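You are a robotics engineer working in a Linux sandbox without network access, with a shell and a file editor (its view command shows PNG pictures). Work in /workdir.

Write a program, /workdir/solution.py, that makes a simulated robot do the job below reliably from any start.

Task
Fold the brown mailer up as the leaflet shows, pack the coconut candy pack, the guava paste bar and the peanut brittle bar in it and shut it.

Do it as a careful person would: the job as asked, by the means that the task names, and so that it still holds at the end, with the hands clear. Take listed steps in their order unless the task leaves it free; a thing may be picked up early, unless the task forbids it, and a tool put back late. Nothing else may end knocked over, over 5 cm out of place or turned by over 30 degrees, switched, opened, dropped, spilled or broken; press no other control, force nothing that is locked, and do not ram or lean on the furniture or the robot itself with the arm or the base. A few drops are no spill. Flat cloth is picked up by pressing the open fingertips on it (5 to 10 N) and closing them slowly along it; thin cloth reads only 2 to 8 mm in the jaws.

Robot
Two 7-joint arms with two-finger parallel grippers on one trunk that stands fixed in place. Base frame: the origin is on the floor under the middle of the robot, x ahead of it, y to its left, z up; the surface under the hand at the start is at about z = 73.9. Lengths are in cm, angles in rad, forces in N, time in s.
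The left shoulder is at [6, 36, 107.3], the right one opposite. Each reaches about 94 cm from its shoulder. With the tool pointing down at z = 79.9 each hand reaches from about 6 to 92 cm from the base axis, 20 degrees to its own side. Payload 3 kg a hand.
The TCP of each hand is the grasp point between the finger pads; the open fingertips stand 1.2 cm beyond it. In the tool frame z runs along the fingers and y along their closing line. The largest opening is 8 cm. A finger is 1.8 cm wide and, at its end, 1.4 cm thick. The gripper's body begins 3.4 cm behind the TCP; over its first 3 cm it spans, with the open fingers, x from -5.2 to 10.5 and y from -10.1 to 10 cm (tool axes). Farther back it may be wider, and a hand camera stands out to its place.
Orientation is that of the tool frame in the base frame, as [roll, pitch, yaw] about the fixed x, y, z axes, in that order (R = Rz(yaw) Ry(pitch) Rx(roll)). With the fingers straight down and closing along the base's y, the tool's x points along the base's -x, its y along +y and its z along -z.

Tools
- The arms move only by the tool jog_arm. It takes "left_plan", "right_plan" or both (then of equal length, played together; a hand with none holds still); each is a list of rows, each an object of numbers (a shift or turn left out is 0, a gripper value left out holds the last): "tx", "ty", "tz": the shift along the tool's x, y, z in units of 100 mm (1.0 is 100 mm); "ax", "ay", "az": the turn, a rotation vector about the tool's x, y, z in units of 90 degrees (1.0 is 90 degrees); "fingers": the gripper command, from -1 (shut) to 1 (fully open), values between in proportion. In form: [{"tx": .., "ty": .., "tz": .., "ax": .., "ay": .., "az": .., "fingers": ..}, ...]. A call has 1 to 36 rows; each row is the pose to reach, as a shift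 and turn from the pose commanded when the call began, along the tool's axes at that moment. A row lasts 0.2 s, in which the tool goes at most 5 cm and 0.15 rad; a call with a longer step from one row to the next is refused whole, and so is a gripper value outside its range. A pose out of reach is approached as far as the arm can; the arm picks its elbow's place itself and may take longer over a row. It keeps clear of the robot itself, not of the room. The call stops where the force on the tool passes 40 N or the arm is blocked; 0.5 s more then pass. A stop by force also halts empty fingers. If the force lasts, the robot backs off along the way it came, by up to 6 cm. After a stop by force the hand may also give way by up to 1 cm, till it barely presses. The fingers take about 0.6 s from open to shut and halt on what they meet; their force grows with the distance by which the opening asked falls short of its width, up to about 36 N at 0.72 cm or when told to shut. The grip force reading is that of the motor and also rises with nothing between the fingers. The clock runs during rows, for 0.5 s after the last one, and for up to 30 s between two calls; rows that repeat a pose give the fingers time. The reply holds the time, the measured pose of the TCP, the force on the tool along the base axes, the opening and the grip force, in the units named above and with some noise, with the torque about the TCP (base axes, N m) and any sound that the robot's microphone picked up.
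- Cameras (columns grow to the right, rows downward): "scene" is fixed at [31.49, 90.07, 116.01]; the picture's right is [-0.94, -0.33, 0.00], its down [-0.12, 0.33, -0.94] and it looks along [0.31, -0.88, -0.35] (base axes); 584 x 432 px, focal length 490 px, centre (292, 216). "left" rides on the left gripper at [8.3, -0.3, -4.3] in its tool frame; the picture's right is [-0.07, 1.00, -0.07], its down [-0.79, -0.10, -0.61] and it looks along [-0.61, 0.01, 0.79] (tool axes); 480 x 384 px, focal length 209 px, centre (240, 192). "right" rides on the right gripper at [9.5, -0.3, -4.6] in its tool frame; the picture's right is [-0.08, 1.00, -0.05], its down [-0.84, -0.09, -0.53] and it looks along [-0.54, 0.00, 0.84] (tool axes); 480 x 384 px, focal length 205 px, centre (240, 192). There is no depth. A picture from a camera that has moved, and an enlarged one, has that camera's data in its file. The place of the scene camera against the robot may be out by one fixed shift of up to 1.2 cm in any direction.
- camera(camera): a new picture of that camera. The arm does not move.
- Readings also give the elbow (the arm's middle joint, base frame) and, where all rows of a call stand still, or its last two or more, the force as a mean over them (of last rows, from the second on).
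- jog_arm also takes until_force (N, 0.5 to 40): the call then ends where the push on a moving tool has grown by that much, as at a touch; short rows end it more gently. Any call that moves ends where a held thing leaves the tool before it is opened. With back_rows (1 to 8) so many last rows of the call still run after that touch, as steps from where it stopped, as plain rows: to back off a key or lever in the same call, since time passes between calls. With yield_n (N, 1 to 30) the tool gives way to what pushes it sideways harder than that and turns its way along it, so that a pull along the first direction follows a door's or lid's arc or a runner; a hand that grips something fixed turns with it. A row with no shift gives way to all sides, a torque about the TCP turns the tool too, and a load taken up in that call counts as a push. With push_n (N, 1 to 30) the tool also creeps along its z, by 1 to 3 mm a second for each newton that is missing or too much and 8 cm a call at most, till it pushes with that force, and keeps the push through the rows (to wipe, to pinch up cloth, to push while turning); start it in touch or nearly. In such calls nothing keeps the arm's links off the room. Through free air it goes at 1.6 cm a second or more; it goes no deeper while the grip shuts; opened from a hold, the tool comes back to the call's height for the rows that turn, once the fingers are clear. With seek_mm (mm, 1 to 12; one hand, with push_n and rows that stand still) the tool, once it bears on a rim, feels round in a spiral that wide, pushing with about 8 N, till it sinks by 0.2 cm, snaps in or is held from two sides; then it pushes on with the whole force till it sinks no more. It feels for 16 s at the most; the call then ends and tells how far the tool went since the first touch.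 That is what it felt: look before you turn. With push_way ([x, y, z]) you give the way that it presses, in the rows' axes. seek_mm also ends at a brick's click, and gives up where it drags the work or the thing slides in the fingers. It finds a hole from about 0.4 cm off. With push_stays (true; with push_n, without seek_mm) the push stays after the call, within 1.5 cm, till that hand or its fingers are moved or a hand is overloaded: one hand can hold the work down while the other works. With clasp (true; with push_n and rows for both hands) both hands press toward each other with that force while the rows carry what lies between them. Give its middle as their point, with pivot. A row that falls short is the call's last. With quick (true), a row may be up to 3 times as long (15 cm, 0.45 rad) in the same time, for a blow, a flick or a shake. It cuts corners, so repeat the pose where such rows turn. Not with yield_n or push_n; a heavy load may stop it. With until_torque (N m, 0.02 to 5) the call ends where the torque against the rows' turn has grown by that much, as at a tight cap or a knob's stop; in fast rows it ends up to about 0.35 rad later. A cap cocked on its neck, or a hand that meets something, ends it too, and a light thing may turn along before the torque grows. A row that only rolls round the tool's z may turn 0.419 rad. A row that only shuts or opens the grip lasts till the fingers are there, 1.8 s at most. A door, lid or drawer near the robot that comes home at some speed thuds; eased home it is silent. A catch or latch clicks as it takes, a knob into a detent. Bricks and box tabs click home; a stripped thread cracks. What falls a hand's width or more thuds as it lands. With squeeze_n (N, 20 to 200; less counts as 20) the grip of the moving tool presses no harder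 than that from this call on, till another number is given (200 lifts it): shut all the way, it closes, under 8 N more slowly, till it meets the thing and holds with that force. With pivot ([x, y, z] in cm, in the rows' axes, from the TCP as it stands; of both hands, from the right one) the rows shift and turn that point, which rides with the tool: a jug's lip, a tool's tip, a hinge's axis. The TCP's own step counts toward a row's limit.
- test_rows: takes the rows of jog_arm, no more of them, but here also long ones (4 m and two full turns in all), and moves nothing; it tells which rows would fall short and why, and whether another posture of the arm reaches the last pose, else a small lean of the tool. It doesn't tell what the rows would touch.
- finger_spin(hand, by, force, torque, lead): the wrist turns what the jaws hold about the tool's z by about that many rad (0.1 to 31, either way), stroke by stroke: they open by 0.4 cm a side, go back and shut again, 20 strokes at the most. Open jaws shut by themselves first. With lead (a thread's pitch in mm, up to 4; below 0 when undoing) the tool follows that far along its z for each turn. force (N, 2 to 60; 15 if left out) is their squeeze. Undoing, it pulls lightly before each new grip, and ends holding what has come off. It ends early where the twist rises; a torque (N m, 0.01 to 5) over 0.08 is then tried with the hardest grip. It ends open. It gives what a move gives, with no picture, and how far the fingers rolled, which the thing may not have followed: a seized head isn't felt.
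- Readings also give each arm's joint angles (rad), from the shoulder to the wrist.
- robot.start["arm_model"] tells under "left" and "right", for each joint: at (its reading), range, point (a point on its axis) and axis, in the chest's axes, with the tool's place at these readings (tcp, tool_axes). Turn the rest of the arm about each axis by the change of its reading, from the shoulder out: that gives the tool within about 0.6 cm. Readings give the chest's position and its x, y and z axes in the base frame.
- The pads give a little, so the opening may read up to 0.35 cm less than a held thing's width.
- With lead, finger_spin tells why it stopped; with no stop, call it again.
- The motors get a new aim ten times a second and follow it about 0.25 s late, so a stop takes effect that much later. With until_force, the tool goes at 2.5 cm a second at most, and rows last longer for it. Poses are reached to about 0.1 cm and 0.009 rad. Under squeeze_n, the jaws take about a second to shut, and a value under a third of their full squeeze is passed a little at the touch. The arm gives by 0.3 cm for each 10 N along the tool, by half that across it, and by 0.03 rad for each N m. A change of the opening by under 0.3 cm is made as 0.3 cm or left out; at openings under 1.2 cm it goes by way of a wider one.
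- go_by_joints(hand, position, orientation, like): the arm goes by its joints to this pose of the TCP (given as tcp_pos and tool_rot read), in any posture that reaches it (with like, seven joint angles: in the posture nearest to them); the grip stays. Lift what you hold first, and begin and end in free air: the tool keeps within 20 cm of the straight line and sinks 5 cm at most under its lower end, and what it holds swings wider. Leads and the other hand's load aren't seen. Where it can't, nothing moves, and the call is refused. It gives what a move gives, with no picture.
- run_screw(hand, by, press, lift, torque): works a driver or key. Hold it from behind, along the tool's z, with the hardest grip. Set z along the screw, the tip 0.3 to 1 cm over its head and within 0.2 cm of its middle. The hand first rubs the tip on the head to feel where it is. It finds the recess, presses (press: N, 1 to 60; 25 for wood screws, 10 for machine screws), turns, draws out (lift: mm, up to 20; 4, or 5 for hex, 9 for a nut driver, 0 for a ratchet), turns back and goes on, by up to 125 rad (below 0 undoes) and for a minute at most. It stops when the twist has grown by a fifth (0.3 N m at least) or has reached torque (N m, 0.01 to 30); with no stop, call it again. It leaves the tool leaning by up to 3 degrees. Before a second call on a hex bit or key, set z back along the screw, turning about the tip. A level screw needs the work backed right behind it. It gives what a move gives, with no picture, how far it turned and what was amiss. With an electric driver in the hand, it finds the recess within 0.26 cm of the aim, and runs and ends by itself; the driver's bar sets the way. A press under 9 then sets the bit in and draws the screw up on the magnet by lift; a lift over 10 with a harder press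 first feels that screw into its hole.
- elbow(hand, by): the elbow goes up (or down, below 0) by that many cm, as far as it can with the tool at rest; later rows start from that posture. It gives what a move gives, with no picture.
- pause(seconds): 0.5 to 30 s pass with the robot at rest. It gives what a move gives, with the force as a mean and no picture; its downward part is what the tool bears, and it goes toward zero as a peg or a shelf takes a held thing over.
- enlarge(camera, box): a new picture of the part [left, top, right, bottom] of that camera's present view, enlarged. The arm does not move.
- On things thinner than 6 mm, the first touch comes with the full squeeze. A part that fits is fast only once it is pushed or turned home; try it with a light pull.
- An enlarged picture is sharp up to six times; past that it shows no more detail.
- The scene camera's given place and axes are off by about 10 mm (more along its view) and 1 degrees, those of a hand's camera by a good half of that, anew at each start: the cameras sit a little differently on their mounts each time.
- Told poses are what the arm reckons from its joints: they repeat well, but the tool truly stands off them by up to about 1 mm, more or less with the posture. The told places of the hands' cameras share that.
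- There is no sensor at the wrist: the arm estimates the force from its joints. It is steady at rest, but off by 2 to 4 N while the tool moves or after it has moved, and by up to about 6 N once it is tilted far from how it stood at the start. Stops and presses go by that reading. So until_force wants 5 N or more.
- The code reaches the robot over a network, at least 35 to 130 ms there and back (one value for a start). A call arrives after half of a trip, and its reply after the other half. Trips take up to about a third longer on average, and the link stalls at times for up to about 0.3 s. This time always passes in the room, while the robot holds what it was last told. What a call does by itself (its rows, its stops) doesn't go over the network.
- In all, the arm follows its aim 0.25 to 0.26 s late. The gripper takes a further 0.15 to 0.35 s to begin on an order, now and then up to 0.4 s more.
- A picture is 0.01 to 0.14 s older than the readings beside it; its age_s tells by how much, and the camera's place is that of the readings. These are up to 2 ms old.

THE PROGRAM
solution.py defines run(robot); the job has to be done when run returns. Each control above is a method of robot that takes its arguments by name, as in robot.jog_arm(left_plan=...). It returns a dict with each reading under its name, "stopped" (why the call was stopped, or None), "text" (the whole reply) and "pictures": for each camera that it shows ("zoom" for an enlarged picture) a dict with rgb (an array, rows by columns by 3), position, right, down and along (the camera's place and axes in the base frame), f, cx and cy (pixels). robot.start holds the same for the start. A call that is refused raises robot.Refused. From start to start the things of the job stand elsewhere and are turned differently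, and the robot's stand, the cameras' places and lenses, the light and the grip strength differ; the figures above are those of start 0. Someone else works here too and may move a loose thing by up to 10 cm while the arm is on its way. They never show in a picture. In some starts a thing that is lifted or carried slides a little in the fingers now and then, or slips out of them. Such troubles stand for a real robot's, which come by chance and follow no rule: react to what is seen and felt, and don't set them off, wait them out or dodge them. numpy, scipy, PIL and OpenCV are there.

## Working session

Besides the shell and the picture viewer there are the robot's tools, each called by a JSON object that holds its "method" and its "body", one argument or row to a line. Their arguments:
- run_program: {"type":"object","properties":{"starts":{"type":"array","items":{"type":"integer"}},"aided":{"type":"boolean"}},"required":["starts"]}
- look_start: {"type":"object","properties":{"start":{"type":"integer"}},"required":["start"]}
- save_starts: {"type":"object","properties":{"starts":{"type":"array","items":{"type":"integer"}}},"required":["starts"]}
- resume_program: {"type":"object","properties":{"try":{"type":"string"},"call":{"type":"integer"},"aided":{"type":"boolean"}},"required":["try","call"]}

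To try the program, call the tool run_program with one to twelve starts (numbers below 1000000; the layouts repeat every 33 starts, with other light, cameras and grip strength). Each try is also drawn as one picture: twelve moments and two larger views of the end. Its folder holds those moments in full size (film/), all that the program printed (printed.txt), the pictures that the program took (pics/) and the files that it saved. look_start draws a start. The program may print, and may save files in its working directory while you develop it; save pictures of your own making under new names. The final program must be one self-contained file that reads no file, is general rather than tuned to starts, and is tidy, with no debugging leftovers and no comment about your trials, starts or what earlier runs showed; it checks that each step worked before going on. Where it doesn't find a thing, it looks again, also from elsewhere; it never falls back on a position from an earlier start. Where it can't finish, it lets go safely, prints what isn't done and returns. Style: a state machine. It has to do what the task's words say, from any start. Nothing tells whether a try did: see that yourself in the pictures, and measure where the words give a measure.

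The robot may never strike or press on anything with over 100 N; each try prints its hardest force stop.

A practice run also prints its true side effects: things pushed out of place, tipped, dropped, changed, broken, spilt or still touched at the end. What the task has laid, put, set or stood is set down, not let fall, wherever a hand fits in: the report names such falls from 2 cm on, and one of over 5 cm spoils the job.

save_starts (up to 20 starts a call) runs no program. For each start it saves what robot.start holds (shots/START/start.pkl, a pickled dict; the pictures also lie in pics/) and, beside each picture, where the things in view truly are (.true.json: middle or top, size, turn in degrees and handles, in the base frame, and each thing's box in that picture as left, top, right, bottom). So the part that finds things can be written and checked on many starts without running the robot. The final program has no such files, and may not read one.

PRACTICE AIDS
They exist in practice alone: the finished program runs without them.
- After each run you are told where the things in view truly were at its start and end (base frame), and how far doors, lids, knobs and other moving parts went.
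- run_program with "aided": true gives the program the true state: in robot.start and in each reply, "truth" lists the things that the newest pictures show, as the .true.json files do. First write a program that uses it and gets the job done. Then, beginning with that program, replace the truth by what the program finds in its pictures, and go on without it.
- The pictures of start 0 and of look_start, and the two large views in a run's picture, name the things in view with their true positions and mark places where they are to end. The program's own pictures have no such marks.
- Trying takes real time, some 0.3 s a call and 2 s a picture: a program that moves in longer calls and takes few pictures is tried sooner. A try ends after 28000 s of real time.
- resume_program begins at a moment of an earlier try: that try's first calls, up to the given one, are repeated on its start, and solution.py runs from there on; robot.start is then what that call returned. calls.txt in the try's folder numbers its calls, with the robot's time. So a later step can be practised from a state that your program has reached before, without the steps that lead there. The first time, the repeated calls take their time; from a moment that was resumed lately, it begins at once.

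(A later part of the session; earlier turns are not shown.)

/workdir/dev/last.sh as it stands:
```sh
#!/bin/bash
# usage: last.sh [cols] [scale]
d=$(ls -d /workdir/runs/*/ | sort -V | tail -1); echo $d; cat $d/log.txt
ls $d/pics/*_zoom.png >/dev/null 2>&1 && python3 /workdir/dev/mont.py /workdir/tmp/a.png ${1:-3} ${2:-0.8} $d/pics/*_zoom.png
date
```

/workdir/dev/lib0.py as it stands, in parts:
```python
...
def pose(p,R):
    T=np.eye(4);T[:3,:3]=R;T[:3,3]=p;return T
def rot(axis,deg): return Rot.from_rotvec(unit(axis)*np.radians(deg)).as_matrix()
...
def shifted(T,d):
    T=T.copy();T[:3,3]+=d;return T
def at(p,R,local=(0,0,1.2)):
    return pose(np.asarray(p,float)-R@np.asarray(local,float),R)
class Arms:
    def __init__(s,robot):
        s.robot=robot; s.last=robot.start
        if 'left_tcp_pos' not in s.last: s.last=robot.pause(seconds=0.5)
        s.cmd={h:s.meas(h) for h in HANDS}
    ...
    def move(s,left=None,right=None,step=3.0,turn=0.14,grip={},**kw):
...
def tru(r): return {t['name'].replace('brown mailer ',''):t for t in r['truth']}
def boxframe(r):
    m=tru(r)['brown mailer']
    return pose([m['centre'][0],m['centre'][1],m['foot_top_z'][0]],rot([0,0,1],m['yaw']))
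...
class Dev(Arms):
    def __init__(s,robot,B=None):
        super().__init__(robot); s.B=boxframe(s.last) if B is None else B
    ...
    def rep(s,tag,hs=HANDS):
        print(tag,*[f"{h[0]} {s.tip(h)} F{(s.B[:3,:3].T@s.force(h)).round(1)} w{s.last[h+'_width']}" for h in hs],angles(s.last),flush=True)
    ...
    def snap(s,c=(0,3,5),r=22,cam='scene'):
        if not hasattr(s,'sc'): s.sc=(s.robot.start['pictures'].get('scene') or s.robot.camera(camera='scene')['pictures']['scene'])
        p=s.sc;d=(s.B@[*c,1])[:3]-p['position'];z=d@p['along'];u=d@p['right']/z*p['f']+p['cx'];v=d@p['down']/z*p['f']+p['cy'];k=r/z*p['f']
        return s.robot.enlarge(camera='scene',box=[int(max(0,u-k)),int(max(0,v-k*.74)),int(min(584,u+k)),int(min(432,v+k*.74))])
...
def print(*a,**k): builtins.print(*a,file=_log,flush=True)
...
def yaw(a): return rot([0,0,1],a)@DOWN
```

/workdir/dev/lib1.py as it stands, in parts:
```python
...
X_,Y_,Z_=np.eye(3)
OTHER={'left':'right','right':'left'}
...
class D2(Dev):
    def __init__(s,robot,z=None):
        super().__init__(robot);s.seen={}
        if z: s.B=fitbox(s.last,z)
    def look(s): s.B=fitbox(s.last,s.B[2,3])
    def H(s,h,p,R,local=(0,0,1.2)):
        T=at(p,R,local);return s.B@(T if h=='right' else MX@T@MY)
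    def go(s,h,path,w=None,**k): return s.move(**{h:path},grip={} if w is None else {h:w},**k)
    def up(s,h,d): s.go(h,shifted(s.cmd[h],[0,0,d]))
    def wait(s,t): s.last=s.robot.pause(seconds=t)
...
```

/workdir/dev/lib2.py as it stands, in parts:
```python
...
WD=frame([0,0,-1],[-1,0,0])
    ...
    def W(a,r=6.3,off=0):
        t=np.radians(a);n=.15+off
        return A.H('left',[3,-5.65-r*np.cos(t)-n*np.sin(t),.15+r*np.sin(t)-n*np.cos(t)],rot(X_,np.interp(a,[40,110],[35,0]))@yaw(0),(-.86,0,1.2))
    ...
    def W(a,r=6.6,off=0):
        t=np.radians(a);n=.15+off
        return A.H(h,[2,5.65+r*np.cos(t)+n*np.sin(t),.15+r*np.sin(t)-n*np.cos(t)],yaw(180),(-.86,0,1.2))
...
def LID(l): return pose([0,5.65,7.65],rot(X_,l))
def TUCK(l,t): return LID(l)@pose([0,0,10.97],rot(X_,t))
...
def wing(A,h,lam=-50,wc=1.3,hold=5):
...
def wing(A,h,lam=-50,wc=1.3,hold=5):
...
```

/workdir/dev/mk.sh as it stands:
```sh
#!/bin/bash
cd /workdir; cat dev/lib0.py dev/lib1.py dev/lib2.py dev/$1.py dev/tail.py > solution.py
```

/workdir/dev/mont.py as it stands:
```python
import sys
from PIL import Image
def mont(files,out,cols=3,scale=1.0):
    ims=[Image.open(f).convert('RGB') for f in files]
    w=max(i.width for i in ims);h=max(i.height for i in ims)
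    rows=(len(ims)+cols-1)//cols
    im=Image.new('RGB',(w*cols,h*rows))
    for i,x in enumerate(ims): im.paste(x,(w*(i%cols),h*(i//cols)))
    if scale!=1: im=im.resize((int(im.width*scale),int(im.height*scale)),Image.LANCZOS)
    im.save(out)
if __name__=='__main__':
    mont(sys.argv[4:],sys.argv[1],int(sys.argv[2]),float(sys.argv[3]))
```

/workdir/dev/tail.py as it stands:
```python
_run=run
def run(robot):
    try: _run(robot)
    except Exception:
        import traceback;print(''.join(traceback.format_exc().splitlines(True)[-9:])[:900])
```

View /workdir/tmp/a.png

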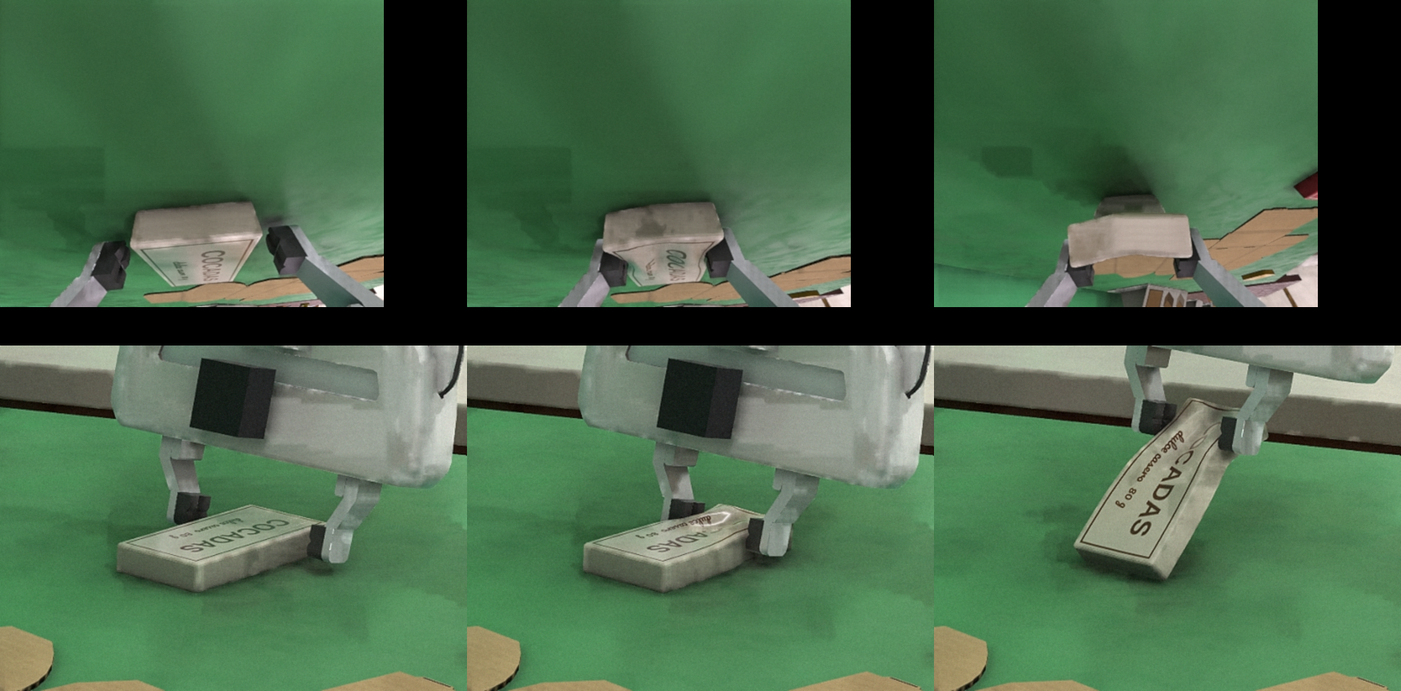

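```bash
cd /workdir && cat > dev/e26.py <<'E'
def run(robot):
    A=D2(robot,73.885);h='right';name='coconut candy pack'
    A.move(left=pose([30,30,105],WD))
    for x,t,w in ((1.5,12,3.2),(0,0,3.2),(2.5,5,2.6)):
        c=tru(A.last)[name];k=np.array(c['corners'])[:,:2];d=k[0]+k[1]-k[2]-k[3]
        F=pose([*c['centre'][:2],73.885],rot(Z_,np.degrees(np.arctan2(d[1],d[0]))));W=lambda dz:F@at([x,0,dz],rot(Y_,t)@yaw(90));A.B=F
        A.go(h,[W(8),W(.4)],8);A.go(h,[A.cmd[h]]*4,(6,w));print(w,A.last[h+'_width'],A.last[h+'_grip_force'])
        A.go(h,[W(6),F@at([x,0,8],yaw(90))]);A.wait(3);print(A.last[h+'_width'],A.last[h+'_grip_force'],tru(A.last).get(name));A.snap((0,0,6),10)
        A.go(h,[W(4),W(.4)]);A.go(h,[A.cmd[h]],5.4);A.go(h,W(12));print(tru(A.last).get(name))
E
bash dev/mk.sh e26
```

```text
(no output)
```

{"method": "run_program", "body": {
  "starts": [0],
  "aided": true
}}

```text
start 0: the program ran to its end; ended at 41 s after 25 calls; force stops 0; side effects: none; picture: runs/067_start0/film.png
truly, at the start (base frame, cm): brown mailer middle [54.9, -8.9, 74.0], turned -126.0 degrees; coconut candy pack middle [55.5, -48.6, 74.7]; brown mailer inside top [55.2, -9.1, 74.2], turned -126.0 degrees; guava paste bar middle [36.4, -34.7, 74.7], turned 133.0 degrees; peanut brittle bar middle [47.3, 25.6, 74.6], turned -139.0 degrees; brown mailer left front ear middle [54.4, 6.3, 74.0], turned to -0.0 degrees (shut 90.0, open 0.0); brown mailer front wall middle [47.3, -3.4, 74.0], turned to 0.0 degrees (shut 90.0, open 0.0); brown mailer left outer wall middle [62.8, 2.2, 74.0], turned to -0.0 degrees (shut 90.0, open 0.0); brown mailer left wall top middle [65.2, 5.5, 74.0], turned to 0.0 degrees (shut 90.0, open 0.0); brown mailer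 left inner wall middle [67.6, 8.8, 74.0], turned to 0.0 degrees (shut 90.0, open 0.0); brown mailer right front ear middle [40.4, -13.2, 74.0], turned to -0.0 degrees (shut 90.0, open 0.0); brown mailer right inner wall middle [42.2, -26.5, 74.0], turned to 0.0 degrees (shut 90.0, open 0.0); brown mailer right wall top middle [44.6, -23.2, 74.0], turned to 0.0 degrees (shut 90.0, open 0.0); brown mailer right back ear middle [55.4, -24.0, 74.0], turned to 0.0 degrees (shut 90.0, open 0.0); brown mailer left back ear middle [69.4, -4.5, 74.0], turned to 0.0 degrees (shut 90.0, open 0.0); brown mailer right outer wall middle [47.0, -19.9, 74.0], turned to -0.0 degrees (shut 90.0, open 0.0)
truly, at the end (base frame, cm): brown mailer middle [54.9, -8.9, 74.0], turned -126.0 degrees; coconut candy pack middle [55.6, -48.9, 74.8]; brown mailer inside top [55.2, -9.1, 74.2], turned -126.0 degrees; guava paste bar middle [36.4, -34.7, 74.7], turned 133.0 degrees; peanut brittle bar middle [47.3, 25.6, 74.6], turned -139.0 degrees; brown mailer right lid wing middle [63.3, -29.0, 74.0], turned to 0.0 degrees (shut 90.0, open 0.0); enamel mug middle [78.1, -64.5, 78.1], turned -167.0 degrees; brown mailer right back ear middle [55.4, -24.0, 74.0], turned to 0.0 degrees (shut 90.0, open 0.0); brown mailer right inner wall middle [42.2, -26.5, 74.0], turned to 0.0 degrees (shut 90.0, open 0.0); brown mailer right wall top middle [44.6, -23.2, 74.0], turned to 0.0 degrees (shut 90.0, open 0.0); brown mailer right outer wall middle [47.0, -19.9, 74.0], turned to -0.0 degrees (shut 90.0, open 0.0); brown mailer tuck flap middle [77.2, -24.9, 74.0], turned to -0.0 degrees (shut 90.0, open 0.0); brown mailer lid middle [70.0, -19.8, 74.0], turned to -0.0 degrees (shut 90.0, open 0.0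); brown mailer back wall middle [62.5, -14.4, 74.0], turned to -0.0 degrees (shut 90.0, open 0.0); brown mailer right front ear middle [40.4, -13.2, 74.0], turned to -0.0 degrees (shut 90.0, open 0.0)
truly, parts that move: brown mailer left front ear turns from 90 (shut) to 0 (open) degrees: -0 at the start, -0 to -0 on the way, -0 at the end; brown mailer front wall turns from 90 (shut) to 0 (open) degrees: 0 at the start, 0 to 0 on the way, 0 at the end; brown mailer left outer wall turns from 90 (shut) to 0 (open) degrees: -0 at the start, -0 to -0 on the way, -0 at the end; brown mailer left wall top turns from 90 (shut) to 0 (open) degrees: 0 at the start, 0 to 0 on the way, 0 at the end; brown mailer left inner wall turns from 90 (shut) to 0 (open) degrees: 0 at the start, 0 to 0 on the way, 0 at the end; brown mailer right front ear turns from 90 (shut) to 0 (open) degrees: -0 at the start, -0 to -0 on the way, -0 at the end; brown mailer right inner wall turns from 90 (shut) to 0 (open) degrees: 0 at the start, 0 to 0 on the way, 0 at the end; brown mailer right wall top turns from 90 (shut) to 0 (open) degrees: 0 at the start, 0 to 0 on the way, 0 at the end
```

```bash
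cd /workdir && bash dev/last.sh 3 .6
```

```text
/workdir/runs/067_start0/
3.2 3.07 2.8
3.07 2.8 {'name': 'coconut candy pack', 'centre': [55.6, -48.7, 82.0], 'corners': [[50.7, -51.8, 82.7], [55.3, -54.4, 82.5], [60.6, -45.5, 80.9], [55.9, -42.7, 80.8]], 'top_z': 84.1}
{'name': 'coconut candy pack', 'centre': [55.5, -48.7, 74.8], 'corners': [[50.7, -52.0, 74.2], [55.4, -54.5, 75.4], [60.6, -45.4, 73.9], [55.8, -42.7, 75.5]], 'top_z': 75.9}
3.2 3.17 2.5
3.17 2.2 {'name': 'coconut candy pack', 'centre': [55.5, -48.8, 82.2], 'corners': [[50.7, -52.1, 82.9], [55.4, -54.6, 82.5], [60.6, -45.6, 82.7], [55.9, -42.8, 82.9]], 'top_z': 83.8}
{'name': 'coconut candy pack', 'centre': [55.5, -48.8, 74.8], 'corners': [[50.7, -52.0, 74.1], [55.4, -54.5, 75.4], [60.6, -45.6, 73.9], [55.8, -42.8, 74.0]], 'top_z': 75.9}
2.6 2.5 5.4
2.5 5.8 {'name': 'coconut candy pack', 'centre': [55.5, -49.0, 81.6], 'corners': [[51.1, -52.1, 82.0], [55.1, -54.1, 81.9], [60.6, -46.1, 80.2], [56.1, -43.1, 80.6]], 'top_z': 84.0}
{'name': 'coconut candy pack', 'centre': [55.6, -48.9, 74.8], 'corners': [[50.8, -52.0, 74.2], [55.2, -54.4, 75.3], [60.8, -45.9, 75.4], [56.1, -42.9, 74.0]], 'top_z': 76.0}
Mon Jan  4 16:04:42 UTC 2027
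```

View /workdir/tmp/a.png

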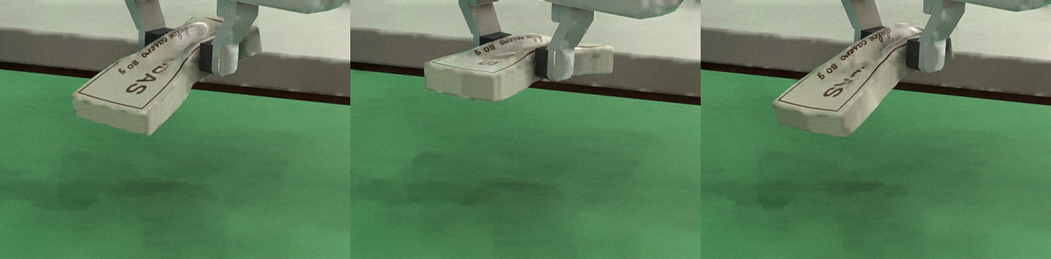

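```bash
cd /workdir && grep -n "enlarge\|camera" runs/064_start0/calls.txt; cat >> dev/lib2.py <<'E'
def pack(A,h,name,c,ang,k):
    z=A.B[2,3];sg=1 if h=='left' else -1;soft='coco' in name
    if np.sin(np.radians(ang))*sg<0: ang+=180
    t=(15,4,0)[k];x=(2.5,1.5,1.5)[k];F=pose([*c,z],rot(Z_,ang));W=lambda dz:F@at([x,0,dz],rot(Y_,t)@yaw(90))
    P=lambda z:A.H(h,[x+.8,.05,z],yaw(90))
    A.go(h,[A.H(h,[20,-3,16],yaw(90)),W(8),W(.5)],7.8)
    if soft: A.go(h,[A.cmd[h]]*4,(6,3.1))
    else: A.go(h,[A.cmd[h]],0,squeeze_n=20)
    w=A.last[h+'_width']
    A.go(h,[W(8),A.H(h,[20,-3,16],yaw(90)),A.H(h,[10,-2,14],yaw(90)),P(13)]);A.rep('over',[h])
    for z in (8,5,(3.4,3.4,4.3)[k]): A.go(h,P(z),step=.5);A.rep('down')
    A.go(h,[A.cmd[h]],5.7 if soft else w+1.0,squeeze_n=200);A.rep('open');A.go(h,P(12),step=1);A.rep('out',[]);print(tru(A.last).get(name))
def shut(A,h):
    o=OTHER[h];e=(-.86,0,1.2)
    def PA(l,s=9,tilt=15,off=0):
        R=rot(X_,-tilt)@yaw(180)
        if l<-tilt: return A.H(h,(LID(l)@[3,.15+off,11.1,1])[:3],R,(-.86,0,-.8))
        return A.H(h,(LID(l)@[3,.15+off,s,1])[:3],R,e)
    def PB(l,t,r=4.6,off=0): return A.H(o,(TUCK(l,t)@[3,.15+off,r,1])[:3],rot(X_,30)@yaw(0),e)
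    A.go(h,[A.H(h,[20,14,22],yaw(130)),shifted(PA(-50,tilt=28),A.B[:3,:3]@[6 if h=='right' else -6,4,2]),shifted(PA(-50,tilt=28),A.B[:3,1]*3)],4);A.rep('behind',[h])
    R=rot(Y_,15)@yaw(90);A.go(o,[A.cmd[o]],3);A.go(o,[A.H(o,[7.6,-5.65,5.1],R,(0,0,5.2)),A.H(o,[20,-10,14],yaw(60)),A.H(o,[14,-16,16],yaw(0))],4);A.rep('free',[])
    for l,t in ((-40,25),(-25,20),(-10,15),(5,15),(20,15),(30,15),(40,15),(50,15)): A.go(h,PA(l,np.interp(l,[20,50],[9,7.5]),t),step=.8);A.rep(str(l),[])
    A.go(o,[PB(50,45,5,2),PB(50,55)]);A.rep('B');A.snap((0,0,8),16)
    for t in (70,85,100,106,112): A.go(o,PB(50,t),step=.5);A.rep(f't{t}')
    A.snap((0,0,8),16)
    for l in (54,58): A.move(**{h:PA(l,7.5),o:PB(l,112)},step=.3);A.rep(f'l{l}')
    A.go(o,[PB(58,100),PB(58,90,4.6,3),A.H(o,[14,-14,16],yaw(0))]);A.rep('Bout')
    for l in (70,80,88,91): A.go(h,PA(l,7.5,15 if l<75 else 0),step=.4);A.rep(f'l{l}',[h])
    A.wait(6);A.up(h,10);A.rep('end',[]);A.wait(10);A.rep('end',[]);A.snap((0,0,8),16)
E
cat > dev/e27.py <<'E'
def run(robot):
    A=D2(robot,73.885);A.cmd['left'][2,3]-=.2;A.rep('start')
    pack(A,'right','coconut candy pack',(55.5,-48.6),61.8,2);wing(A,'right');A.look();shut(A,'right')
E
bash dev/mk.sh e27
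```

```text
42:42 99.6 s camera
180:180 356.4 s camera
181:181 356.5 s enlarge
204:204 394.6 s camera
205:205 394.6 s enlarge
257:257 495.1 s camera
258:258 495.1 s enlarge
270:270 522.1 s enlarge
295:295 568.9 s enlarge
```

{"method": "resume_program", "body": {
  "try": "064_start0",
  "call": 260,
  "aided": true
}}

```text
start 0: the program ran to its end; ended at 594 s after 54 calls; force stops 1, the hardest at 44 N; side effects: sweets box lid is still touched; sweets box flap is still touched; picture: runs/068_start0/film.png
truly, at the start (base frame, cm): brown mailer middle [54.9, -8.9, 74.0], turned -126.0 degrees; coconut candy pack middle [55.5, -48.6, 74.7]; brown mailer inside top [55.2, -9.1, 74.2], turned -126.0 degrees; guava paste bar middle [36.4, -34.7, 74.7], turned 133.0 degrees; peanut brittle bar middle [47.3, 25.6, 74.6], turned -139.0 degrees; brown mailer left front ear middle [54.4, 6.3, 74.0], turned to -0.0 degrees (shut 90.0, open 0.0); brown mailer front wall middle [47.3, -3.4, 74.0], turned to 0.0 degrees (shut 90.0, open 0.0); brown mailer left outer wall middle [62.8, 2.2, 74.0], turned to -0.0 degrees (shut 90.0, open 0.0); brown mailer left wall top middle [65.2, 5.5, 74.0], turned to 0.0 degrees (shut 90.0, open 0.0); brown mailer left inner wall middle [67.6, 8.8, 74.0], turned to 0.0 degrees (shut 90.0, open 0.0); brown mailer right front ear middle [40.4, -13.2, 74.0], turned to -0.0 degrees (shut 90.0, open 0.0); brown mailer right inner wall middle [42.2, -26.5, 74.0], turned to 0.0 degrees (shut 90.0, open 0.0); brown mailer right wall top middle [44.6, -23.2, 74.0], turned to 0.0 degrees (shut 90.0, open 0.0); brown mailer right back ear middle [55.4, -24.0, 74.0], turned to 0.0 degrees (shut 90.0, open 0.0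); brown mailer left back ear middle [69.4, -4.5, 74.0], turned to 0.0 degrees (shut 90.0, open 0.0); brown mailer right outer wall middle [47.0, -19.9, 74.0], turned to -0.0 degrees (shut 90.0, open 0.0)
truly, at the end (base frame, cm): brown mailer middle [36.7, -4.5, 74.0], turned -94.0 degrees; coconut candy pack middle [35.7, -5.4, 78.1]; brown mailer lid middle [41.5, -4.9, 87.0], turned to 6.5 degrees (shut 90.0, open 0.0); brown mailer right lid wing middle [38.1, -13.0, 86.6], turned to 96.9 degrees (shut 90.0, open 0.0); brown mailer tuck flap middle [37.5, -4.6, 93.2], turned to 69.5 degrees (shut 90.0, open 0.0); brown mailer back wall middle [42.3, -4.9, 77.8], turned to 91.0 degrees (shut 90.0, open 0.0); brown mailer right wall top middle [36.0, -14.0, 81.5], turned to 88.9 degrees (shut 90.0, open 0.0); brown mailer left lid wing middle [39.4, 3.7, 86.6], turned to 97.2 degrees (shut 90.0, open 0.0); brown mailer right back ear middle [39.0, -14.2, 77.6], turned to 89.5 degrees (shut 90.0, open 0.0); brown mailer right inner wall middle [36.0, -13.6, 77.9], turned to 90.6 degrees (shut 90.0, open 0.0); brown mailer right outer wall middle [36.0, -14.3, 77.8], turned to 89.6 degrees (shut 90.0, open 0.0); brown mailer left wall top middle [37.4, 5.0, 81.5], turned to 89.3 degrees (shut 90.0, open 0.0); brown mailer right front ear middle [32.9, -13.8, 77.6], turned to 89.5 degrees (shut 90.0, open 0.0); brown mailer front wall middle [31.1, -4.1, 77.8], turned to 89.9 degrees (shut 90.0, open 0.0); brown mailer left inner wall middle [37.4, 4.6, 77.8], turned to 90.1 degrees (shut 90.0, open 0.0); brown mailer left outer wall middle [37.5, 5.3, 77.8], turned to 89.6 degrees (shut 90.0, open 0.0)
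truly, parts that move: brown mailer left front ear turns from 90 (shut) to 0 (open) degrees: -0 at the start, -0 to -0 on the way, -0 at the end; brown mailer front wall turns from 90 (shut) to 0 (open) degrees: 0 at the start, 0 to 90.5 on the way, 89.9 at the end; brown mailer left outer wall turns from 90 (shut) to 0 (open) degrees: -0 at the start, -0 to 90.3 on the way, 89.6 at the end; brown mailer left wall top turns from 90 (shut) to 0 (open) degrees: 0 at the start, 0 to 89.4 on the way, 89.3 at the end; brown mailer left inner wall turns from 90 (shut) to 0 (open) degrees: 0 at the start, 0 to 102.4 on the way, 90.1 at the end; brown mailer right front ear turns from 90 (shut) to 0 (open) degrees: -0 at the start, -0 to 90 on the way, 89.5 at the end; brown mailer right inner wall turns from 90 (shut) to 0 (open) degrees: 0 at the start, 0 to 98.5 on the way, 90.6 at the end; brown mailer right wall top turns from 90 (shut) to 0 (open) degrees: 0 at the start, 0 to 89.8 on the way, 88.9 at the end
```

```bash
cd /workdir && bash dev/last.sh 3 0.7 | grep -v "^[0-9]* RLW\|^sq\|^\[\|^op"
```

```text
/workdir/runs/068_start0/
start l[-7.5 -5.6  5.1]F[ 1 -1  6] r[ 4.4 -0.  12.1]F[ 0  0 -2] BW=90 FW=90 LIW=90 LLW=97 LOW=90 LWT=89 lid=-51 RBE=90 RFE=90 RIW=90 ROW=90 RWT=89 TF=60 | [-0.  0. -0.] -0.0 t0
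over r[ 2.2  0.1 13. ]F[-1 -2 -2] | [-0.  0. -0.] -0.0 t0
down l[-7.5 -5.6  5.1]F[ 1 -1  7] r[2.3 0.  8.1]F[ 0 -1  0] | [-0.  0. -0.] -0.0 t0
down l[-7.5 -5.6  5.1]F[ 1 -1  6] r[2.3 0.  5.1]F[-1 -1  1] lid=-61 | [-0.  0. -0.] -0.0 t0
down l[-7.5 -5.6  5.1]F[ 2 -1  6] r[2.3 0.1 4.4]F[ 0 -1  3] lid=-69 | [-0.  0. -0.] -0.0 t0
out lid=-51 | [-0.  0. -0.] -0.0 t0
None
at r[13.3 10.5 11.6]F[ 2 -1  1] | [-0.  0. -0.] -0.0 t0
pinch w0.29 T[ 0.43 -0.27 -0.03] r[13.3 10.4 11.7]F[ 1 -1  1] lid=-49 | [ 0.1 -0.  -0. ] -0.0 t0
105 l[-7.5 -5.7  5.1]F[ 1 -4  8] r[ 7.6  7.7 15. ]F[ 0  0 -3] lid=-51 RLW=104 | [ 0.1 -0.1 -0. ] -0.2 t0
pre r[13.6 11.1 11.2]F[ 2 -2  1] BW=91 RLW=58 | [-0. -0. -0.] -0.0 t0
50 | [-0. -0. -0.] -0.0 t0
135 lid=-52 RLW=128 | [-0.1  0.1 -0. ] 0.6 t0
in r[ 5.6  9.2 13.4]F[ 4 -1  0] lid=-48 RLW=127 | [-0.1  0.2 -0. ] 0.9 t0
out RLW=97 | [-0.1  0.1 -0. ] 0.3 t0
rest | [-0.   0.1 -0. ] 0.2 t0
behind r[ 3.  17.1 12.6]F[ 1  0 -1] | [ 0.  -0.1 -0. ] -0.2 t0
free | [-0.  -0.1 -0. ] -0.2 t0
-40 lid=-39 | [-0.  -0.1 -0. ] -0.2 t0
-25 lid=-26 | [-0.  -0.1 -0. ] -0.2 t0
-10 lid=-16 | [ 0.  -0.2  0.2] -0.7 t2
5 | [ 0.  -0.2  0.9] -0.4 t9
20 | [-0.  -0.4  1.6] -0.4 t16
30 lid=-6 | [-0.  -0.5  1.7] -0.4 t18
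40 lid=-4 | [-0.3 -5.4 -0. ] -6.4 t0
50 lid=2 TF=68 | [-0.3 -5.4 -0. ] -6.4 t0
B l[-3.  -7.9 13.3]F[ 1 -1  1] r[ 2.9  0.9 12.5]F[-1  1  3] TF=72 | [-0.2 -5.4 -0. ] -6.3 t0
t70 l[-3.  -7.6 12.2]F[ 0 -3  1] r[ 2.9  0.9 12.5]F[-1  2  2] lid=0 TF=84 | [-0.3 -5.4 -0. ] -6.4 t0
t85 l[-3.  -6.8 11.2]F[-1 -3  1] r[ 2.9  0.9 12.5]F[-1  1  3] TF=96 | [-0.2 -5.4 -0. ] -6.3 t0
t100 l[-2.9 -6.  10.5]F[ 0 -3  0] r[ 3.   0.9 12.5]F[-2  1  2] TF=105 | [-0.2 -5.4 -0. ] -6.0 t0
t106 l[-3.  -5.6 10.2]F[ 3 -6  0] r[ 2.9  0.9 12.5]F[-2  3  2] TF=108 | [-0.2 -5.4 -0. ] -5.6 t0
t112 l[-3.  -5.2 10.1]F[ 1 -5  1] r[ 2.9  1.  12.5]F[-2  4  1] lid=-2 TF=112 | [-0.2 -5.5 -0. ] -4.1 t0
l54 l[-3.  -5.3  9.6]F[-3 -7  8] r[ 3.   0.8 12.3]F[0 5 6] lid=-0 TF=114 | [-0.2 -5.6 -0. ] -3.6 t0
l58 l[-2.9 -5.5  9.4]F[-4 -9 20] r[ 3.   0.6 12.2]F[ 3  4 16] lid=2 | [-0.2 -5.6 -0. ] -3.6 t0
Bout l[-14.  -14.1  15.9]F[ 2 -1  0] r[ 2.9  0.5 12.2]F[ 2  4 17] TF=76 | [-0.2 -5.6 -0. ] -3.6 t0
   STOP stopped in row 4 (right hand): the force on the tool passed its limit at 44 N (the readings are from after the stop); the commanded pose is now the measured one []
    for l in (70,80,88,91): A.go(h,PA(l,7.5,15 if l<75 else 0),step=.4);A.rep(f'l{l}',[h])
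                            ~~~~^^^^^^^^^^^^^^^^^^^^^^^^^^^^^^^^^^^^^^^
  File "solution.py", line 113, in go
    def go(s,h,path,w=None,**k): return s.move(**{h:path},grip={} if w is None else {h:w},**k)
                                        ~~~~~~^^^^^^^^^^^^^^^^^^^^^^^^^^^^^^^^^^^^^^^^^^^^^^^^
  File "solution.py", line 57, in move
    if 'until_force' not in kw and 'push_n' not in kw: raise RuntimeError('stopped')
                                                       ^^^^^^^^^^^^^^^^^^^^^^^^^^^^^
RuntimeError: stopped

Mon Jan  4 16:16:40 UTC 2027
```

View /workdir/tmp/a.png

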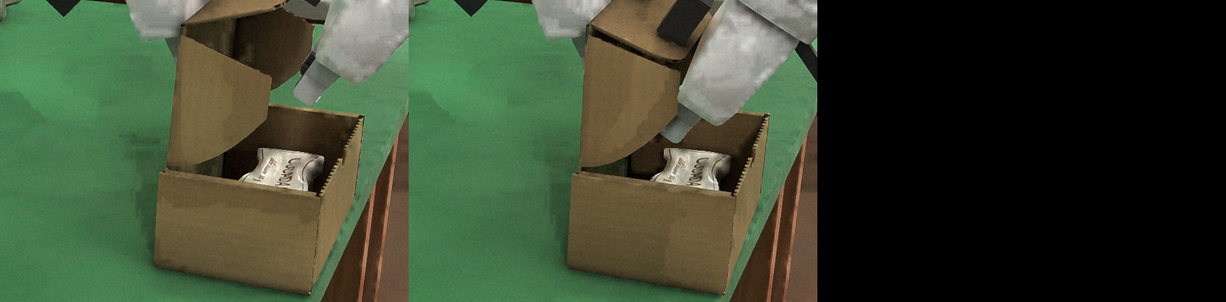

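```bash
cd /workdir && tail -27 runs/068_start0/calls.txt | head -8; cat >> dev/lib2.py <<'E'
def clamp(A,o):
    R=rot(Y_,15)@yaw(90);A.go(o,[A.cmd[o]],3);C=lambda z:A.H(o,[9.95,0,z],rot(Y_,42)@yaw(90))
    A.go(o,[A.H(o,[7.6,-5.65,5.1],R,(0,0,6.2)),A.H(o,[14,-5.65,11],rot(Y_,35)@yaw(90)),A.H(o,[14,0,10],rot(Y_,42)@yaw(90)),C(8.6)]);A.go(o,C(7.35),6,step=.2);A.rep('clamp',[o])
def shut(A,h):
    def P(l,t,tilt,e,r=4.6,off=0): return A.H(h,(TUCK(l,t)@[2,.15+off,r,1])[:3],rot(X_,tilt)@yaw(0),(e*.86,0,1.2))
    A.go(h,[A.H(h,[22,8,24],yaw(20)),A.H(h,[18,18,24],rot(X_,-10)@yaw(0)),P(-50,60,-10,1,7,4),P(-50,60,-10,1,4.2,3)],4);A.rep('behind',[h])
    for l,t in ((-35,62),(-15,64),(5,66),(20,68),(35,68)): A.go(h,P(l,t,np.interp(l,[-35,35],[-10,20]),1,4.2),step=1.2);A.rep(str(l))
    A.wait(2);A.go(h,[P(20,62,10,1,4.2),P(0,62,0,1,4.2),P(10,62,-20,-1,4.8,4)]);A.rep('rest',[])
    T=tru(A.last);l0=T['lid']['now'];t0=T['tuck flap']['now']
    for l,t in ((l0,t0),(l0+3,80),(25,95),(35,106),(45,111),(52,112),(56,112),(59,112)): A.go(h,P(l,t,np.interp(l+t,[80,160],[-20,30]),-1,4.7),step=.8);A.rep(f'{l},{t}')
    A.snap((0,0,8),16)
    A.go(h,[P(59,100,30,-1),P(59,90,30,-1,4.6,3)]);A.rep('out')
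    Q=lambda l,tilt:A.H(h,(LID(l)@[2,.15,9,1])[:3],rot(X_,tilt)@yaw(0),(.86,0,1.2))
    A.go(h,[A.H(h,[2,-9,19],yaw(0)),Q(35,0)])
    for l in (70,80,88,91): A.go(h,Q(l,5),step=.4);A.rep(f'l{l}',[h])
    A.wait(6);A.up(h,10);A.rep('end',[]);A.wait(10);A.rep('end',[]);A.snap((0,0,8),16)
E
cat > dev/e27.py <<'E'
def run(robot):
    A=D2(robot,73.885);A.cmd['left'][2,3]-=.2;A.rep('start')
    clamp(A,'left');shut(A,'right')
E
bash dev/mk.sh e27
```

```text
288 556.9 s jog_arm
289 558.5 s jog_arm
290 561.8 s jog_arm
291 566.4 s jog_arm
292 568.4 s jog_arm
293 571.9 s jog_arm
294 573.6 s jog_arm
295 575.0 s jog_arm
```

{"method": "resume_program", "body": {
  "try": "068_start0",
  "call": 290,
  "aided": true
}}

```text
start 0: the program ran to its end; ended at 562 s after 0 calls; force stops 0; side effects: sweets box front is still touched; picture: runs/069_start0/film.png
truly, at the start (base frame, cm): brown mailer middle [54.9, -8.9, 74.0], turned -126.0 degrees; coconut candy pack middle [55.5, -48.6, 74.7]; brown mailer inside top [55.2, -9.1, 74.2], turned -126.0 degrees; guava paste bar middle [36.4, -34.7, 74.7], turned 133.0 degrees; peanut brittle bar middle [47.3, 25.6, 74.6], turned -139.0 degrees; brown mailer left front ear middle [54.4, 6.3, 74.0], turned to -0.0 degrees (shut 90.0, open 0.0); brown mailer front wall middle [47.3, -3.4, 74.0], turned to 0.0 degrees (shut 90.0, open 0.0); brown mailer left outer wall middle [62.8, 2.2, 74.0], turned to -0.0 degrees (shut 90.0, open 0.0); brown mailer left wall top middle [65.2, 5.5, 74.0], turned to 0.0 degrees (shut 90.0, open 0.0); brown mailer left inner wall middle [67.6, 8.8, 74.0], turned to 0.0 degrees (shut 90.0, open 0.0); brown mailer right front ear middle [40.4, -13.2, 74.0], turned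 to -0.0 degrees (shut 90.0, open 0.0); brown mailer right inner wall middle [42.2, -26.5, 74.0], turned to 0.0 degrees (shut 90.0, open 0.0); brown mailer right wall top middle [44.6, -23.2, 74.0], turned to 0.0 degrees (shut 90.0, open 0.0); brown mailer right back ear middle [55.4, -24.0, 74.0], turned to 0.0 degrees (shut 90.0, open 0.0); brown mailer left back ear middle [69.4, -4.5, 74.0], turned to 0.0 degrees (shut 90.0, open 0.0); brown mailer right outer wall middle [47.0, -19.9, 74.0], turned to -0.0 degrees (shut 90.0, open 0.0)
truly, at the end (base frame, cm): brown mailer middle [42.3, -4.8, 74.0], turned -91.0 degrees; coconut candy pack middle [42.4, -5.8, 78.1]; guava paste bar middle [42.4, -5.9, 76.5], turned 89.0 degrees; peanut brittle bar middle [42.5, -3.1, 74.9], turned -90.0 degrees; brown mailer left wall top middle [42.4, 4.7, 81.5], turned to 89.3 degrees (shut 90.0, open 0.0); brown mailer left inner wall middle [42.4, 4.3, 77.8], turned to 90.1 degrees (shut 90.0, open 0.0); brown mailer left outer wall middle [42.4, 5.1, 77.8], turned to 89.6 degrees (shut 90.0, open 0.0); brown mailer front wall middle [36.6, -4.7, 77.8], turned to 89.9 degrees (shut 90.0, open 0.0); brown mailer back wall middle [48.0, -4.9, 77.8], turned to 89.9 degrees (shut 90.0, open 0.0); brown mailer left lid wing middle [50.5, 3.4, 87.1], turned to 97.3 degrees (shut 90.0, open 0.0); brown mailer right wall top middle [42.2, -14.3, 81.5], turned to 88.9 degrees (shut 90.0, open 0.0); brown mailer right inner wall middle [42.2, -13.9, 77.9], turned to 90.6 degrees (shut 90.0, open 0.0); brown mailer lid middle [52.2, -4.9, 85.0], turned to -50.4 degrees (shut 90.0, open 0.0); brown mailer right lid wing middle [50.3, -13.3, 87.1], turned to 97.1 degrees (shut 90.0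, open 0.0); brown mailer right outer wall middle [42.2, -14.7, 77.8], turned to 89.6 degrees (shut 90.0, open 0.0); brown mailer tuck flap middle [55.9, -5.0, 91.9], turned to 59.9 degrees (shut 90.0, open 0.0)
truly, parts that move: brown mailer left front ear turns from 90 (shut) to 0 (open) degrees: -0 at the start, -0 to 89.5 on the way, 89.5 at the end; brown mailer front wall turns from 90 (shut) to 0 (open) degrees: 0 at the start, 0 to 90.2 on the way, 89.9 at the end; brown mailer left outer wall turns from 90 (shut) to 0 (open) degrees: -0 at the start, -0 to 89.6 on the way, 89.6 at the end; brown mailer left wall top turns from 90 (shut) to 0 (open) degrees: 0 at the start, 0 to 89.4 on the way, 89.3 at the end; brown mailer left inner wall turns from 90 (shut) to 0 (open) degrees: 0 at the start, 0 to 90.1 on the way, 90.1 at the end; brown mailer right front ear turns from 90 (shut) to 0 (open) degrees: -0 at the start, -0 to -0 on the way, -0 at the end; brown mailer right inner wall turns from 90 (shut) to 0 (open) degrees: 0 at the start, 0 to 90.6 on the way, 90.6 at the end; brown mailer right wall top turns from 90 (shut) to 0 (open) degrees: 0 at the start, 0 to 88.9 on the way, 88.9 at the end
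```

```bash
cd /workdir && bash dev/last.sh 2 0.7
```

```text
/workdir/runs/069_start0/
    super().__init__(robot);s.seen={}
    ~~~~~~~~~~~~~~~~^^^^^^^
  File "solution.py", line 75, in __init__
    super().__init__(robot); s.B=boxframe(s.last) if B is None else B
                                 ~~~~~~~~^^^^^^^^
  File "solution.py", line 67, in boxframe
    m=tru(r)['brown mailer']
      ~~~~~~^^^^^^^^^^^^^^^^
KeyError: 'brown mailer'

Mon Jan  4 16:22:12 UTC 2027
```

View /workdir/tmp/a.png

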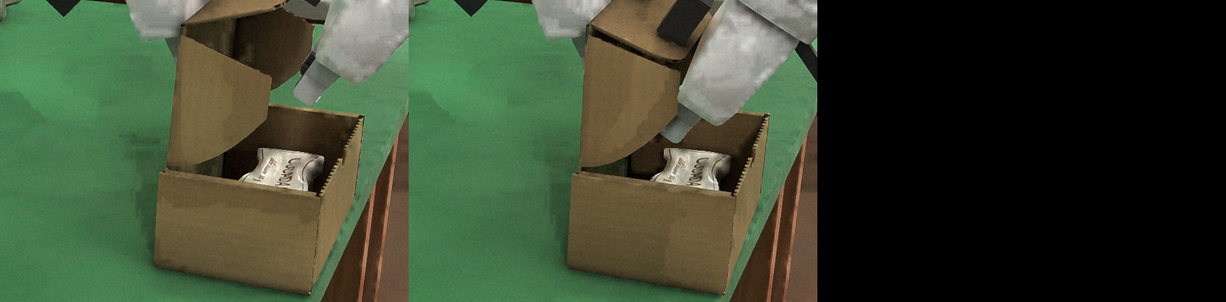

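```bash
cd /workdir && python3 - <<'E'
s=open('dev/lib0.py').read()
s=s.replace("super().__init__(robot); s.B=boxframe(s.last) if B is None else B","""super().__init__(robot)
        if 'brown mailer' not in tru(s.last): robot.camera(camera='scene');s.last=robot.pause(seconds=.5)
        s.B=boxframe(s.last) if B is None else B""")
open('dev/lib0.py','w').write(s)
E
bash dev/mk.sh e27
```

```text
(no output)
```

{"method": "resume_program", "body": {
  "try": "068_start0",
  "call": 290,
  "aided": true
}}

```text
start 0: the program ran to its end; ended at 563 s after 2 calls; force stops 0; side effects: sweets box front is still touched; picture: runs/070_start0/film.png
truly, at the start (base frame, cm): brown mailer middle [54.9, -8.9, 74.0], turned -126.0 degrees; coconut candy pack middle [55.5, -48.6, 74.7]; brown mailer inside top [55.2, -9.1, 74.2], turned -126.0 degrees; guava paste bar middle [36.4, -34.7, 74.7], turned 133.0 degrees; peanut brittle bar middle [47.3, 25.6, 74.6], turned -139.0 degrees; brown mailer left front ear middle [54.4, 6.3, 74.0], turned to -0.0 degrees (shut 90.0, open 0.0); brown mailer front wall middle [47.3, -3.4, 74.0], turned to 0.0 degrees (shut 90.0, open 0.0); brown mailer left outer wall middle [62.8, 2.2, 74.0], turned to -0.0 degrees (shut 90.0, open 0.0); brown mailer left wall top middle [65.2, 5.5, 74.0], turned to 0.0 degrees (shut 90.0, open 0.0); brown mailer left inner wall middle [67.6, 8.8, 74.0], turned to 0.0 degrees (shut 90.0, open 0.0); brown mailer right front ear middle [40.4, -13.2, 74.0], turned to -0.0 degrees (shut 90.0, open 0.0); brown mailer right inner wall middle [42.2, -26.5, 74.0], turned to 0.0 degrees (shut 90.0, open 0.0); brown mailer right wall top middle [44.6, -23.2, 74.0], turned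 to 0.0 degrees (shut 90.0, open 0.0); brown mailer right back ear middle [55.4, -24.0, 74.0], turned to 0.0 degrees (shut 90.0, open 0.0); brown mailer left back ear middle [69.4, -4.5, 74.0], turned to 0.0 degrees (shut 90.0, open 0.0); brown mailer right outer wall middle [47.0, -19.9, 74.0], turned to -0.0 degrees (shut 90.0, open 0.0)
truly, at the end (base frame, cm): brown mailer middle [42.3, -4.8, 74.0], turned -91.0 degrees; coconut candy pack middle [42.3, -5.8, 78.1]; guava paste bar middle [42.4, -5.9, 76.5], turned 89.0 degrees; peanut brittle bar middle [42.5, -3.1, 74.9], turned -90.0 degrees; brown mailer left wall top middle [42.4, 4.7, 81.5], turned to 89.3 degrees (shut 90.0, open 0.0); brown mailer left inner wall middle [42.4, 4.3, 77.8], turned to 90.1 degrees (shut 90.0, open 0.0); brown mailer left outer wall middle [42.4, 5.0, 77.8], turned to 89.6 degrees (shut 90.0, open 0.0); brown mailer front wall middle [36.6, -4.7, 77.8], turned to 89.8 degrees (shut 90.0, open 0.0); brown mailer back wall middle [48.0, -4.9, 77.8], turned to 89.9 degrees (shut 90.0, open 0.0); brown mailer left lid wing middle [50.5, 3.4, 87.1], turned to 97.3 degrees (shut 90.0, open 0.0); brown mailer right wall top middle [42.2, -14.3, 81.5], turned to 88.9 degrees (shut 90.0, open 0.0); brown mailer right inner wall middle [42.2, -13.9, 77.9], turned to 90.6 degrees (shut 90.0, open 0.0); brown mailer lid middle [52.2, -4.9, 85.0], turned to -50.4 degrees (shut 90.0, open 0.0); brown mailer right lid wing middle [50.3, -13.3, 87.1], turned to 97.1 degrees (shut 90.0, open 0.0); brown mailer right outer wall middle [42.2, -14.7, 77.8], turned to 89.6 degrees (shut 90.0, open 0.0); brown mailer tuck flap middle [55.9, -5.0, 91.9], turned to 59.9 degrees (shut 90.0, open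 0.0)
truly, parts that move: brown mailer left front ear turns from 90 (shut) to 0 (open) degrees: -0 at the start, -0 to -0 on the way, -0 at the end; brown mailer front wall turns from 90 (shut) to 0 (open) degrees: 0 at the start, 0 to 89.9 on the way, 89.8 at the end; brown mailer left outer wall turns from 90 (shut) to 0 (open) degrees: -0 at the start, -0 to 89.6 on the way, 89.6 at the end; brown mailer left wall top turns from 90 (shut) to 0 (open) degrees: 0 at the start, 0 to 89.3 on the way, 89.3 at the end; brown mailer left inner wall turns from 90 (shut) to 0 (open) degrees: 0 at the start, 0 to 90.1 on the way, 90.1 at the end; brown mailer right front ear turns from 90 (shut) to 0 (open) degrees: -0 at the start, -0 to -0 on the way, -0 at the end; brown mailer right inner wall turns from 90 (shut) to 0 (open) degrees: 0 at the start, 0 to 90.6 on the way, 90.6 at the end; brown mailer right wall top turns from 90 (shut) to 0 (open) degrees: 0 at the start, 0 to 88.9 on the way, 88.9 at the end
```

```bash
cd /workdir && bash dev/last.sh 2 0.7
```

```text
/workdir/runs/070_start0/
    super().__init__(robot);s.seen={}
    ~~~~~~~~~~~~~~~~^^^^^^^
  File "solution.py", line 77, in __init__
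    s.B=boxframe(s.last) if B is None else B
        ~~~~~~~~^^^^^^^^
  File "solution.py", line 67, in boxframe
    m=tru(r)['brown mailer']
      ~~~~~~^^^^^^^^^^^^^^^^
KeyError: 'brown mailer'

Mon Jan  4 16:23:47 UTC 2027
```

```bash
cd /workdir && python3 - <<'E'
s=open('dev/lib0.py').read()
s=s.replace("""        if 'brown mailer' not in tru(s.last): robot.camera(camera='scene');s.last=robot.pause(seconds=.5)
        s.B=boxframe(s.last) if B is None else B""","""        s.B=boxframe(s.last) if 'brown mailer' in tru(s.last) else pose([42.3,-4.8,73.885],rot([0,0,1],-90.8))""")
open('dev/lib0.py','w').write(s)
s=open('dev/lib1.py').read()
s=s.replace("if z: s.B=","if z and 'brown mailer' in tru(s.last): s.B=")
open('dev/lib1.py','w').write(s)
s=open('dev/lib2.py').read()
s=s.replace("T=tru(A.last);l0=T['lid']['now'];t0=T['tuck flap']['now']","l0=A.seen['lid'];t0=A.seen.get('tuck flap',62)")
open('dev/lib2.py','w').write(s)
E
bash dev/mk.sh e27
```

```text
(no output)
```

{"method": "resume_program", "body": {
  "try": "068_start0",
  "call": 290,
  "aided": true
}}

```text
start 0: the program ran to its end; ended at 624 s after 31 calls; force stops 0; side effects: sweets box left side is still touched; sweets box left roll is still touched; picture: runs/071_start0/film.png
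truly, at the start (base frame, cm): brown mailer middle [54.9, -8.9, 74.0], turned -126.0 degrees; coconut candy pack middle [55.5, -48.6, 74.7]; brown mailer inside top [55.2, -9.1, 74.2], turned -126.0 degrees; guava paste bar middle [36.4, -34.7, 74.7], turned 133.0 degrees; peanut brittle bar middle [47.3, 25.6, 74.6], turned -139.0 degrees; brown mailer left front ear middle [54.4, 6.3, 74.0], turned to -0.0 degrees (shut 90.0, open 0.0); brown mailer front wall middle [47.3, -3.4, 74.0], turned to 0.0 degrees (shut 90.0, open 0.0); brown mailer left outer wall middle [62.8, 2.2, 74.0], turned to -0.0 degrees (shut 90.0, open 0.0); brown mailer left wall top middle [65.2, 5.5, 74.0], turned to 0.0 degrees (shut 90.0, open 0.0); brown mailer left inner wall middle [67.6, 8.8, 74.0], turned to 0.0 degrees (shut 90.0, open 0.0); brown mailer right front ear middle [40.4, -13.2, 74.0], turned to -0.0 degrees (shut 90.0, open 0.0); brown mailer right inner wall middle [42.2, -26.5, 74.0], turned to 0.0 degrees (shut 90.0, open 0.0); brown mailer right wall top middle [44.6, -23.2, 74.0], turned to 0.0 degrees (shut 90.0, open 0.0); brown mailer right back ear middle [55.4, -24.0, 74.0], turned to 0.0 degrees (shut 90.0, open 0.0); brown mailer left back ear middle [69.4, -4.5, 74.0], turned to 0.0 degrees (shut 90.0, open 0.0); brown mailer right outer wall middle [47.0, -19.9, 74.0], turned to -0.0 degrees (shut 90.0, open 0.0)
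truly, at the end (base frame, cm): brown mailer middle [46.4, -5.7, 74.0], turned -70.0 degrees; coconut candy pack middle [47.5, -6.6, 78.1]; brown mailer inside top [46.8, -5.6, 74.2], turned -70.0 degrees; guava paste bar middle [47.6, -6.7, 76.5], turned 113.0 degrees; peanut brittle bar middle [46.6, -4.0, 74.9], turned -65.0 degrees; brown mailer left wall top middle [43.2, 3.3, 81.5], turned to 89.2 degrees (shut 90.0, open 0.0); brown mailer left outer wall middle [43.1, 3.6, 77.8], turned to 89.7 degrees (shut 90.0, open 0.0); brown mailer left inner wall middle [43.3, 2.9, 77.8], turned to 90.2 degrees (shut 90.0, open 0.0); brown mailer left lid wing middle [45.8, 2.9, 86.6], turned to 97.2 degrees (shut 90.0, open 0.0); brown mailer tuck flap middle [47.5, -5.3, 93.3], turned to 68.2 degrees (shut 90.0, open 0.0); brown mailer lid middle [51.2, -4.0, 87.0], turned to 7.2 degrees (shut 90.0, open 0.0); brown mailer back wall middle [51.8, -3.8, 77.8], turned to 89.6 degrees (shut 90.0, open 0.0); brown mailer front wall middle [41.1, -7.6, 77.8], turned to 89.9 degrees (shut 90.0, open 0.0); brown mailer right lid wing middle [51.4, -12.8, 86.6], turned to 96.7 degrees (shut 90.0, open 0.0); brown mailer right wall top middle [49.6, -14.7, 81.5], turned to 88.9 degrees (shut 90.0, open 0.0); brown mailer right inner wall middle [49.5, -14.3, 77.9], turned to 90.6 degrees (shut 90.0, open 0.0)
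truly, parts that move: brown mailer left front ear turns from 90 (shut) to 0 (open) degrees: -0 at the start, -0 to -0 on the way, -0 at the end; brown mailer front wall turns from 90 (shut) to 0 (open) degrees: 0 at the start, 0 to 89.9 on the way, 89.9 at the end; brown mailer left outer wall turns from 90 (shut) to 0 (open) degrees: -0 at the start, -0 to 90.3 on the way, 89.7 at the end; brown mailer left wall top turns from 90 (shut) to 0 (open) degrees: 0 at the start, 0 to 89.3 on the way, 89.2 at the end; brown mailer left inner wall turns from 90 (shut) to 0 (open) degrees: 0 at the start, 0 to 90.2 on the way, 90.2 at the end; brown mailer right front ear turns from 90 (shut) to 0 (open) degrees: -0 at the start, -0 to -0 on the way, -0 at the end; brown mailer right inner wall turns from 90 (shut) to 0 (open) degrees: 0 at the start, 0 to 90.6 on the way, 90.6 at the end; brown mailer right wall top turns from 90 (shut) to 0 (open) degrees: 0 at the start, 0 to 88.9 on the way, 88.9 at the end
```

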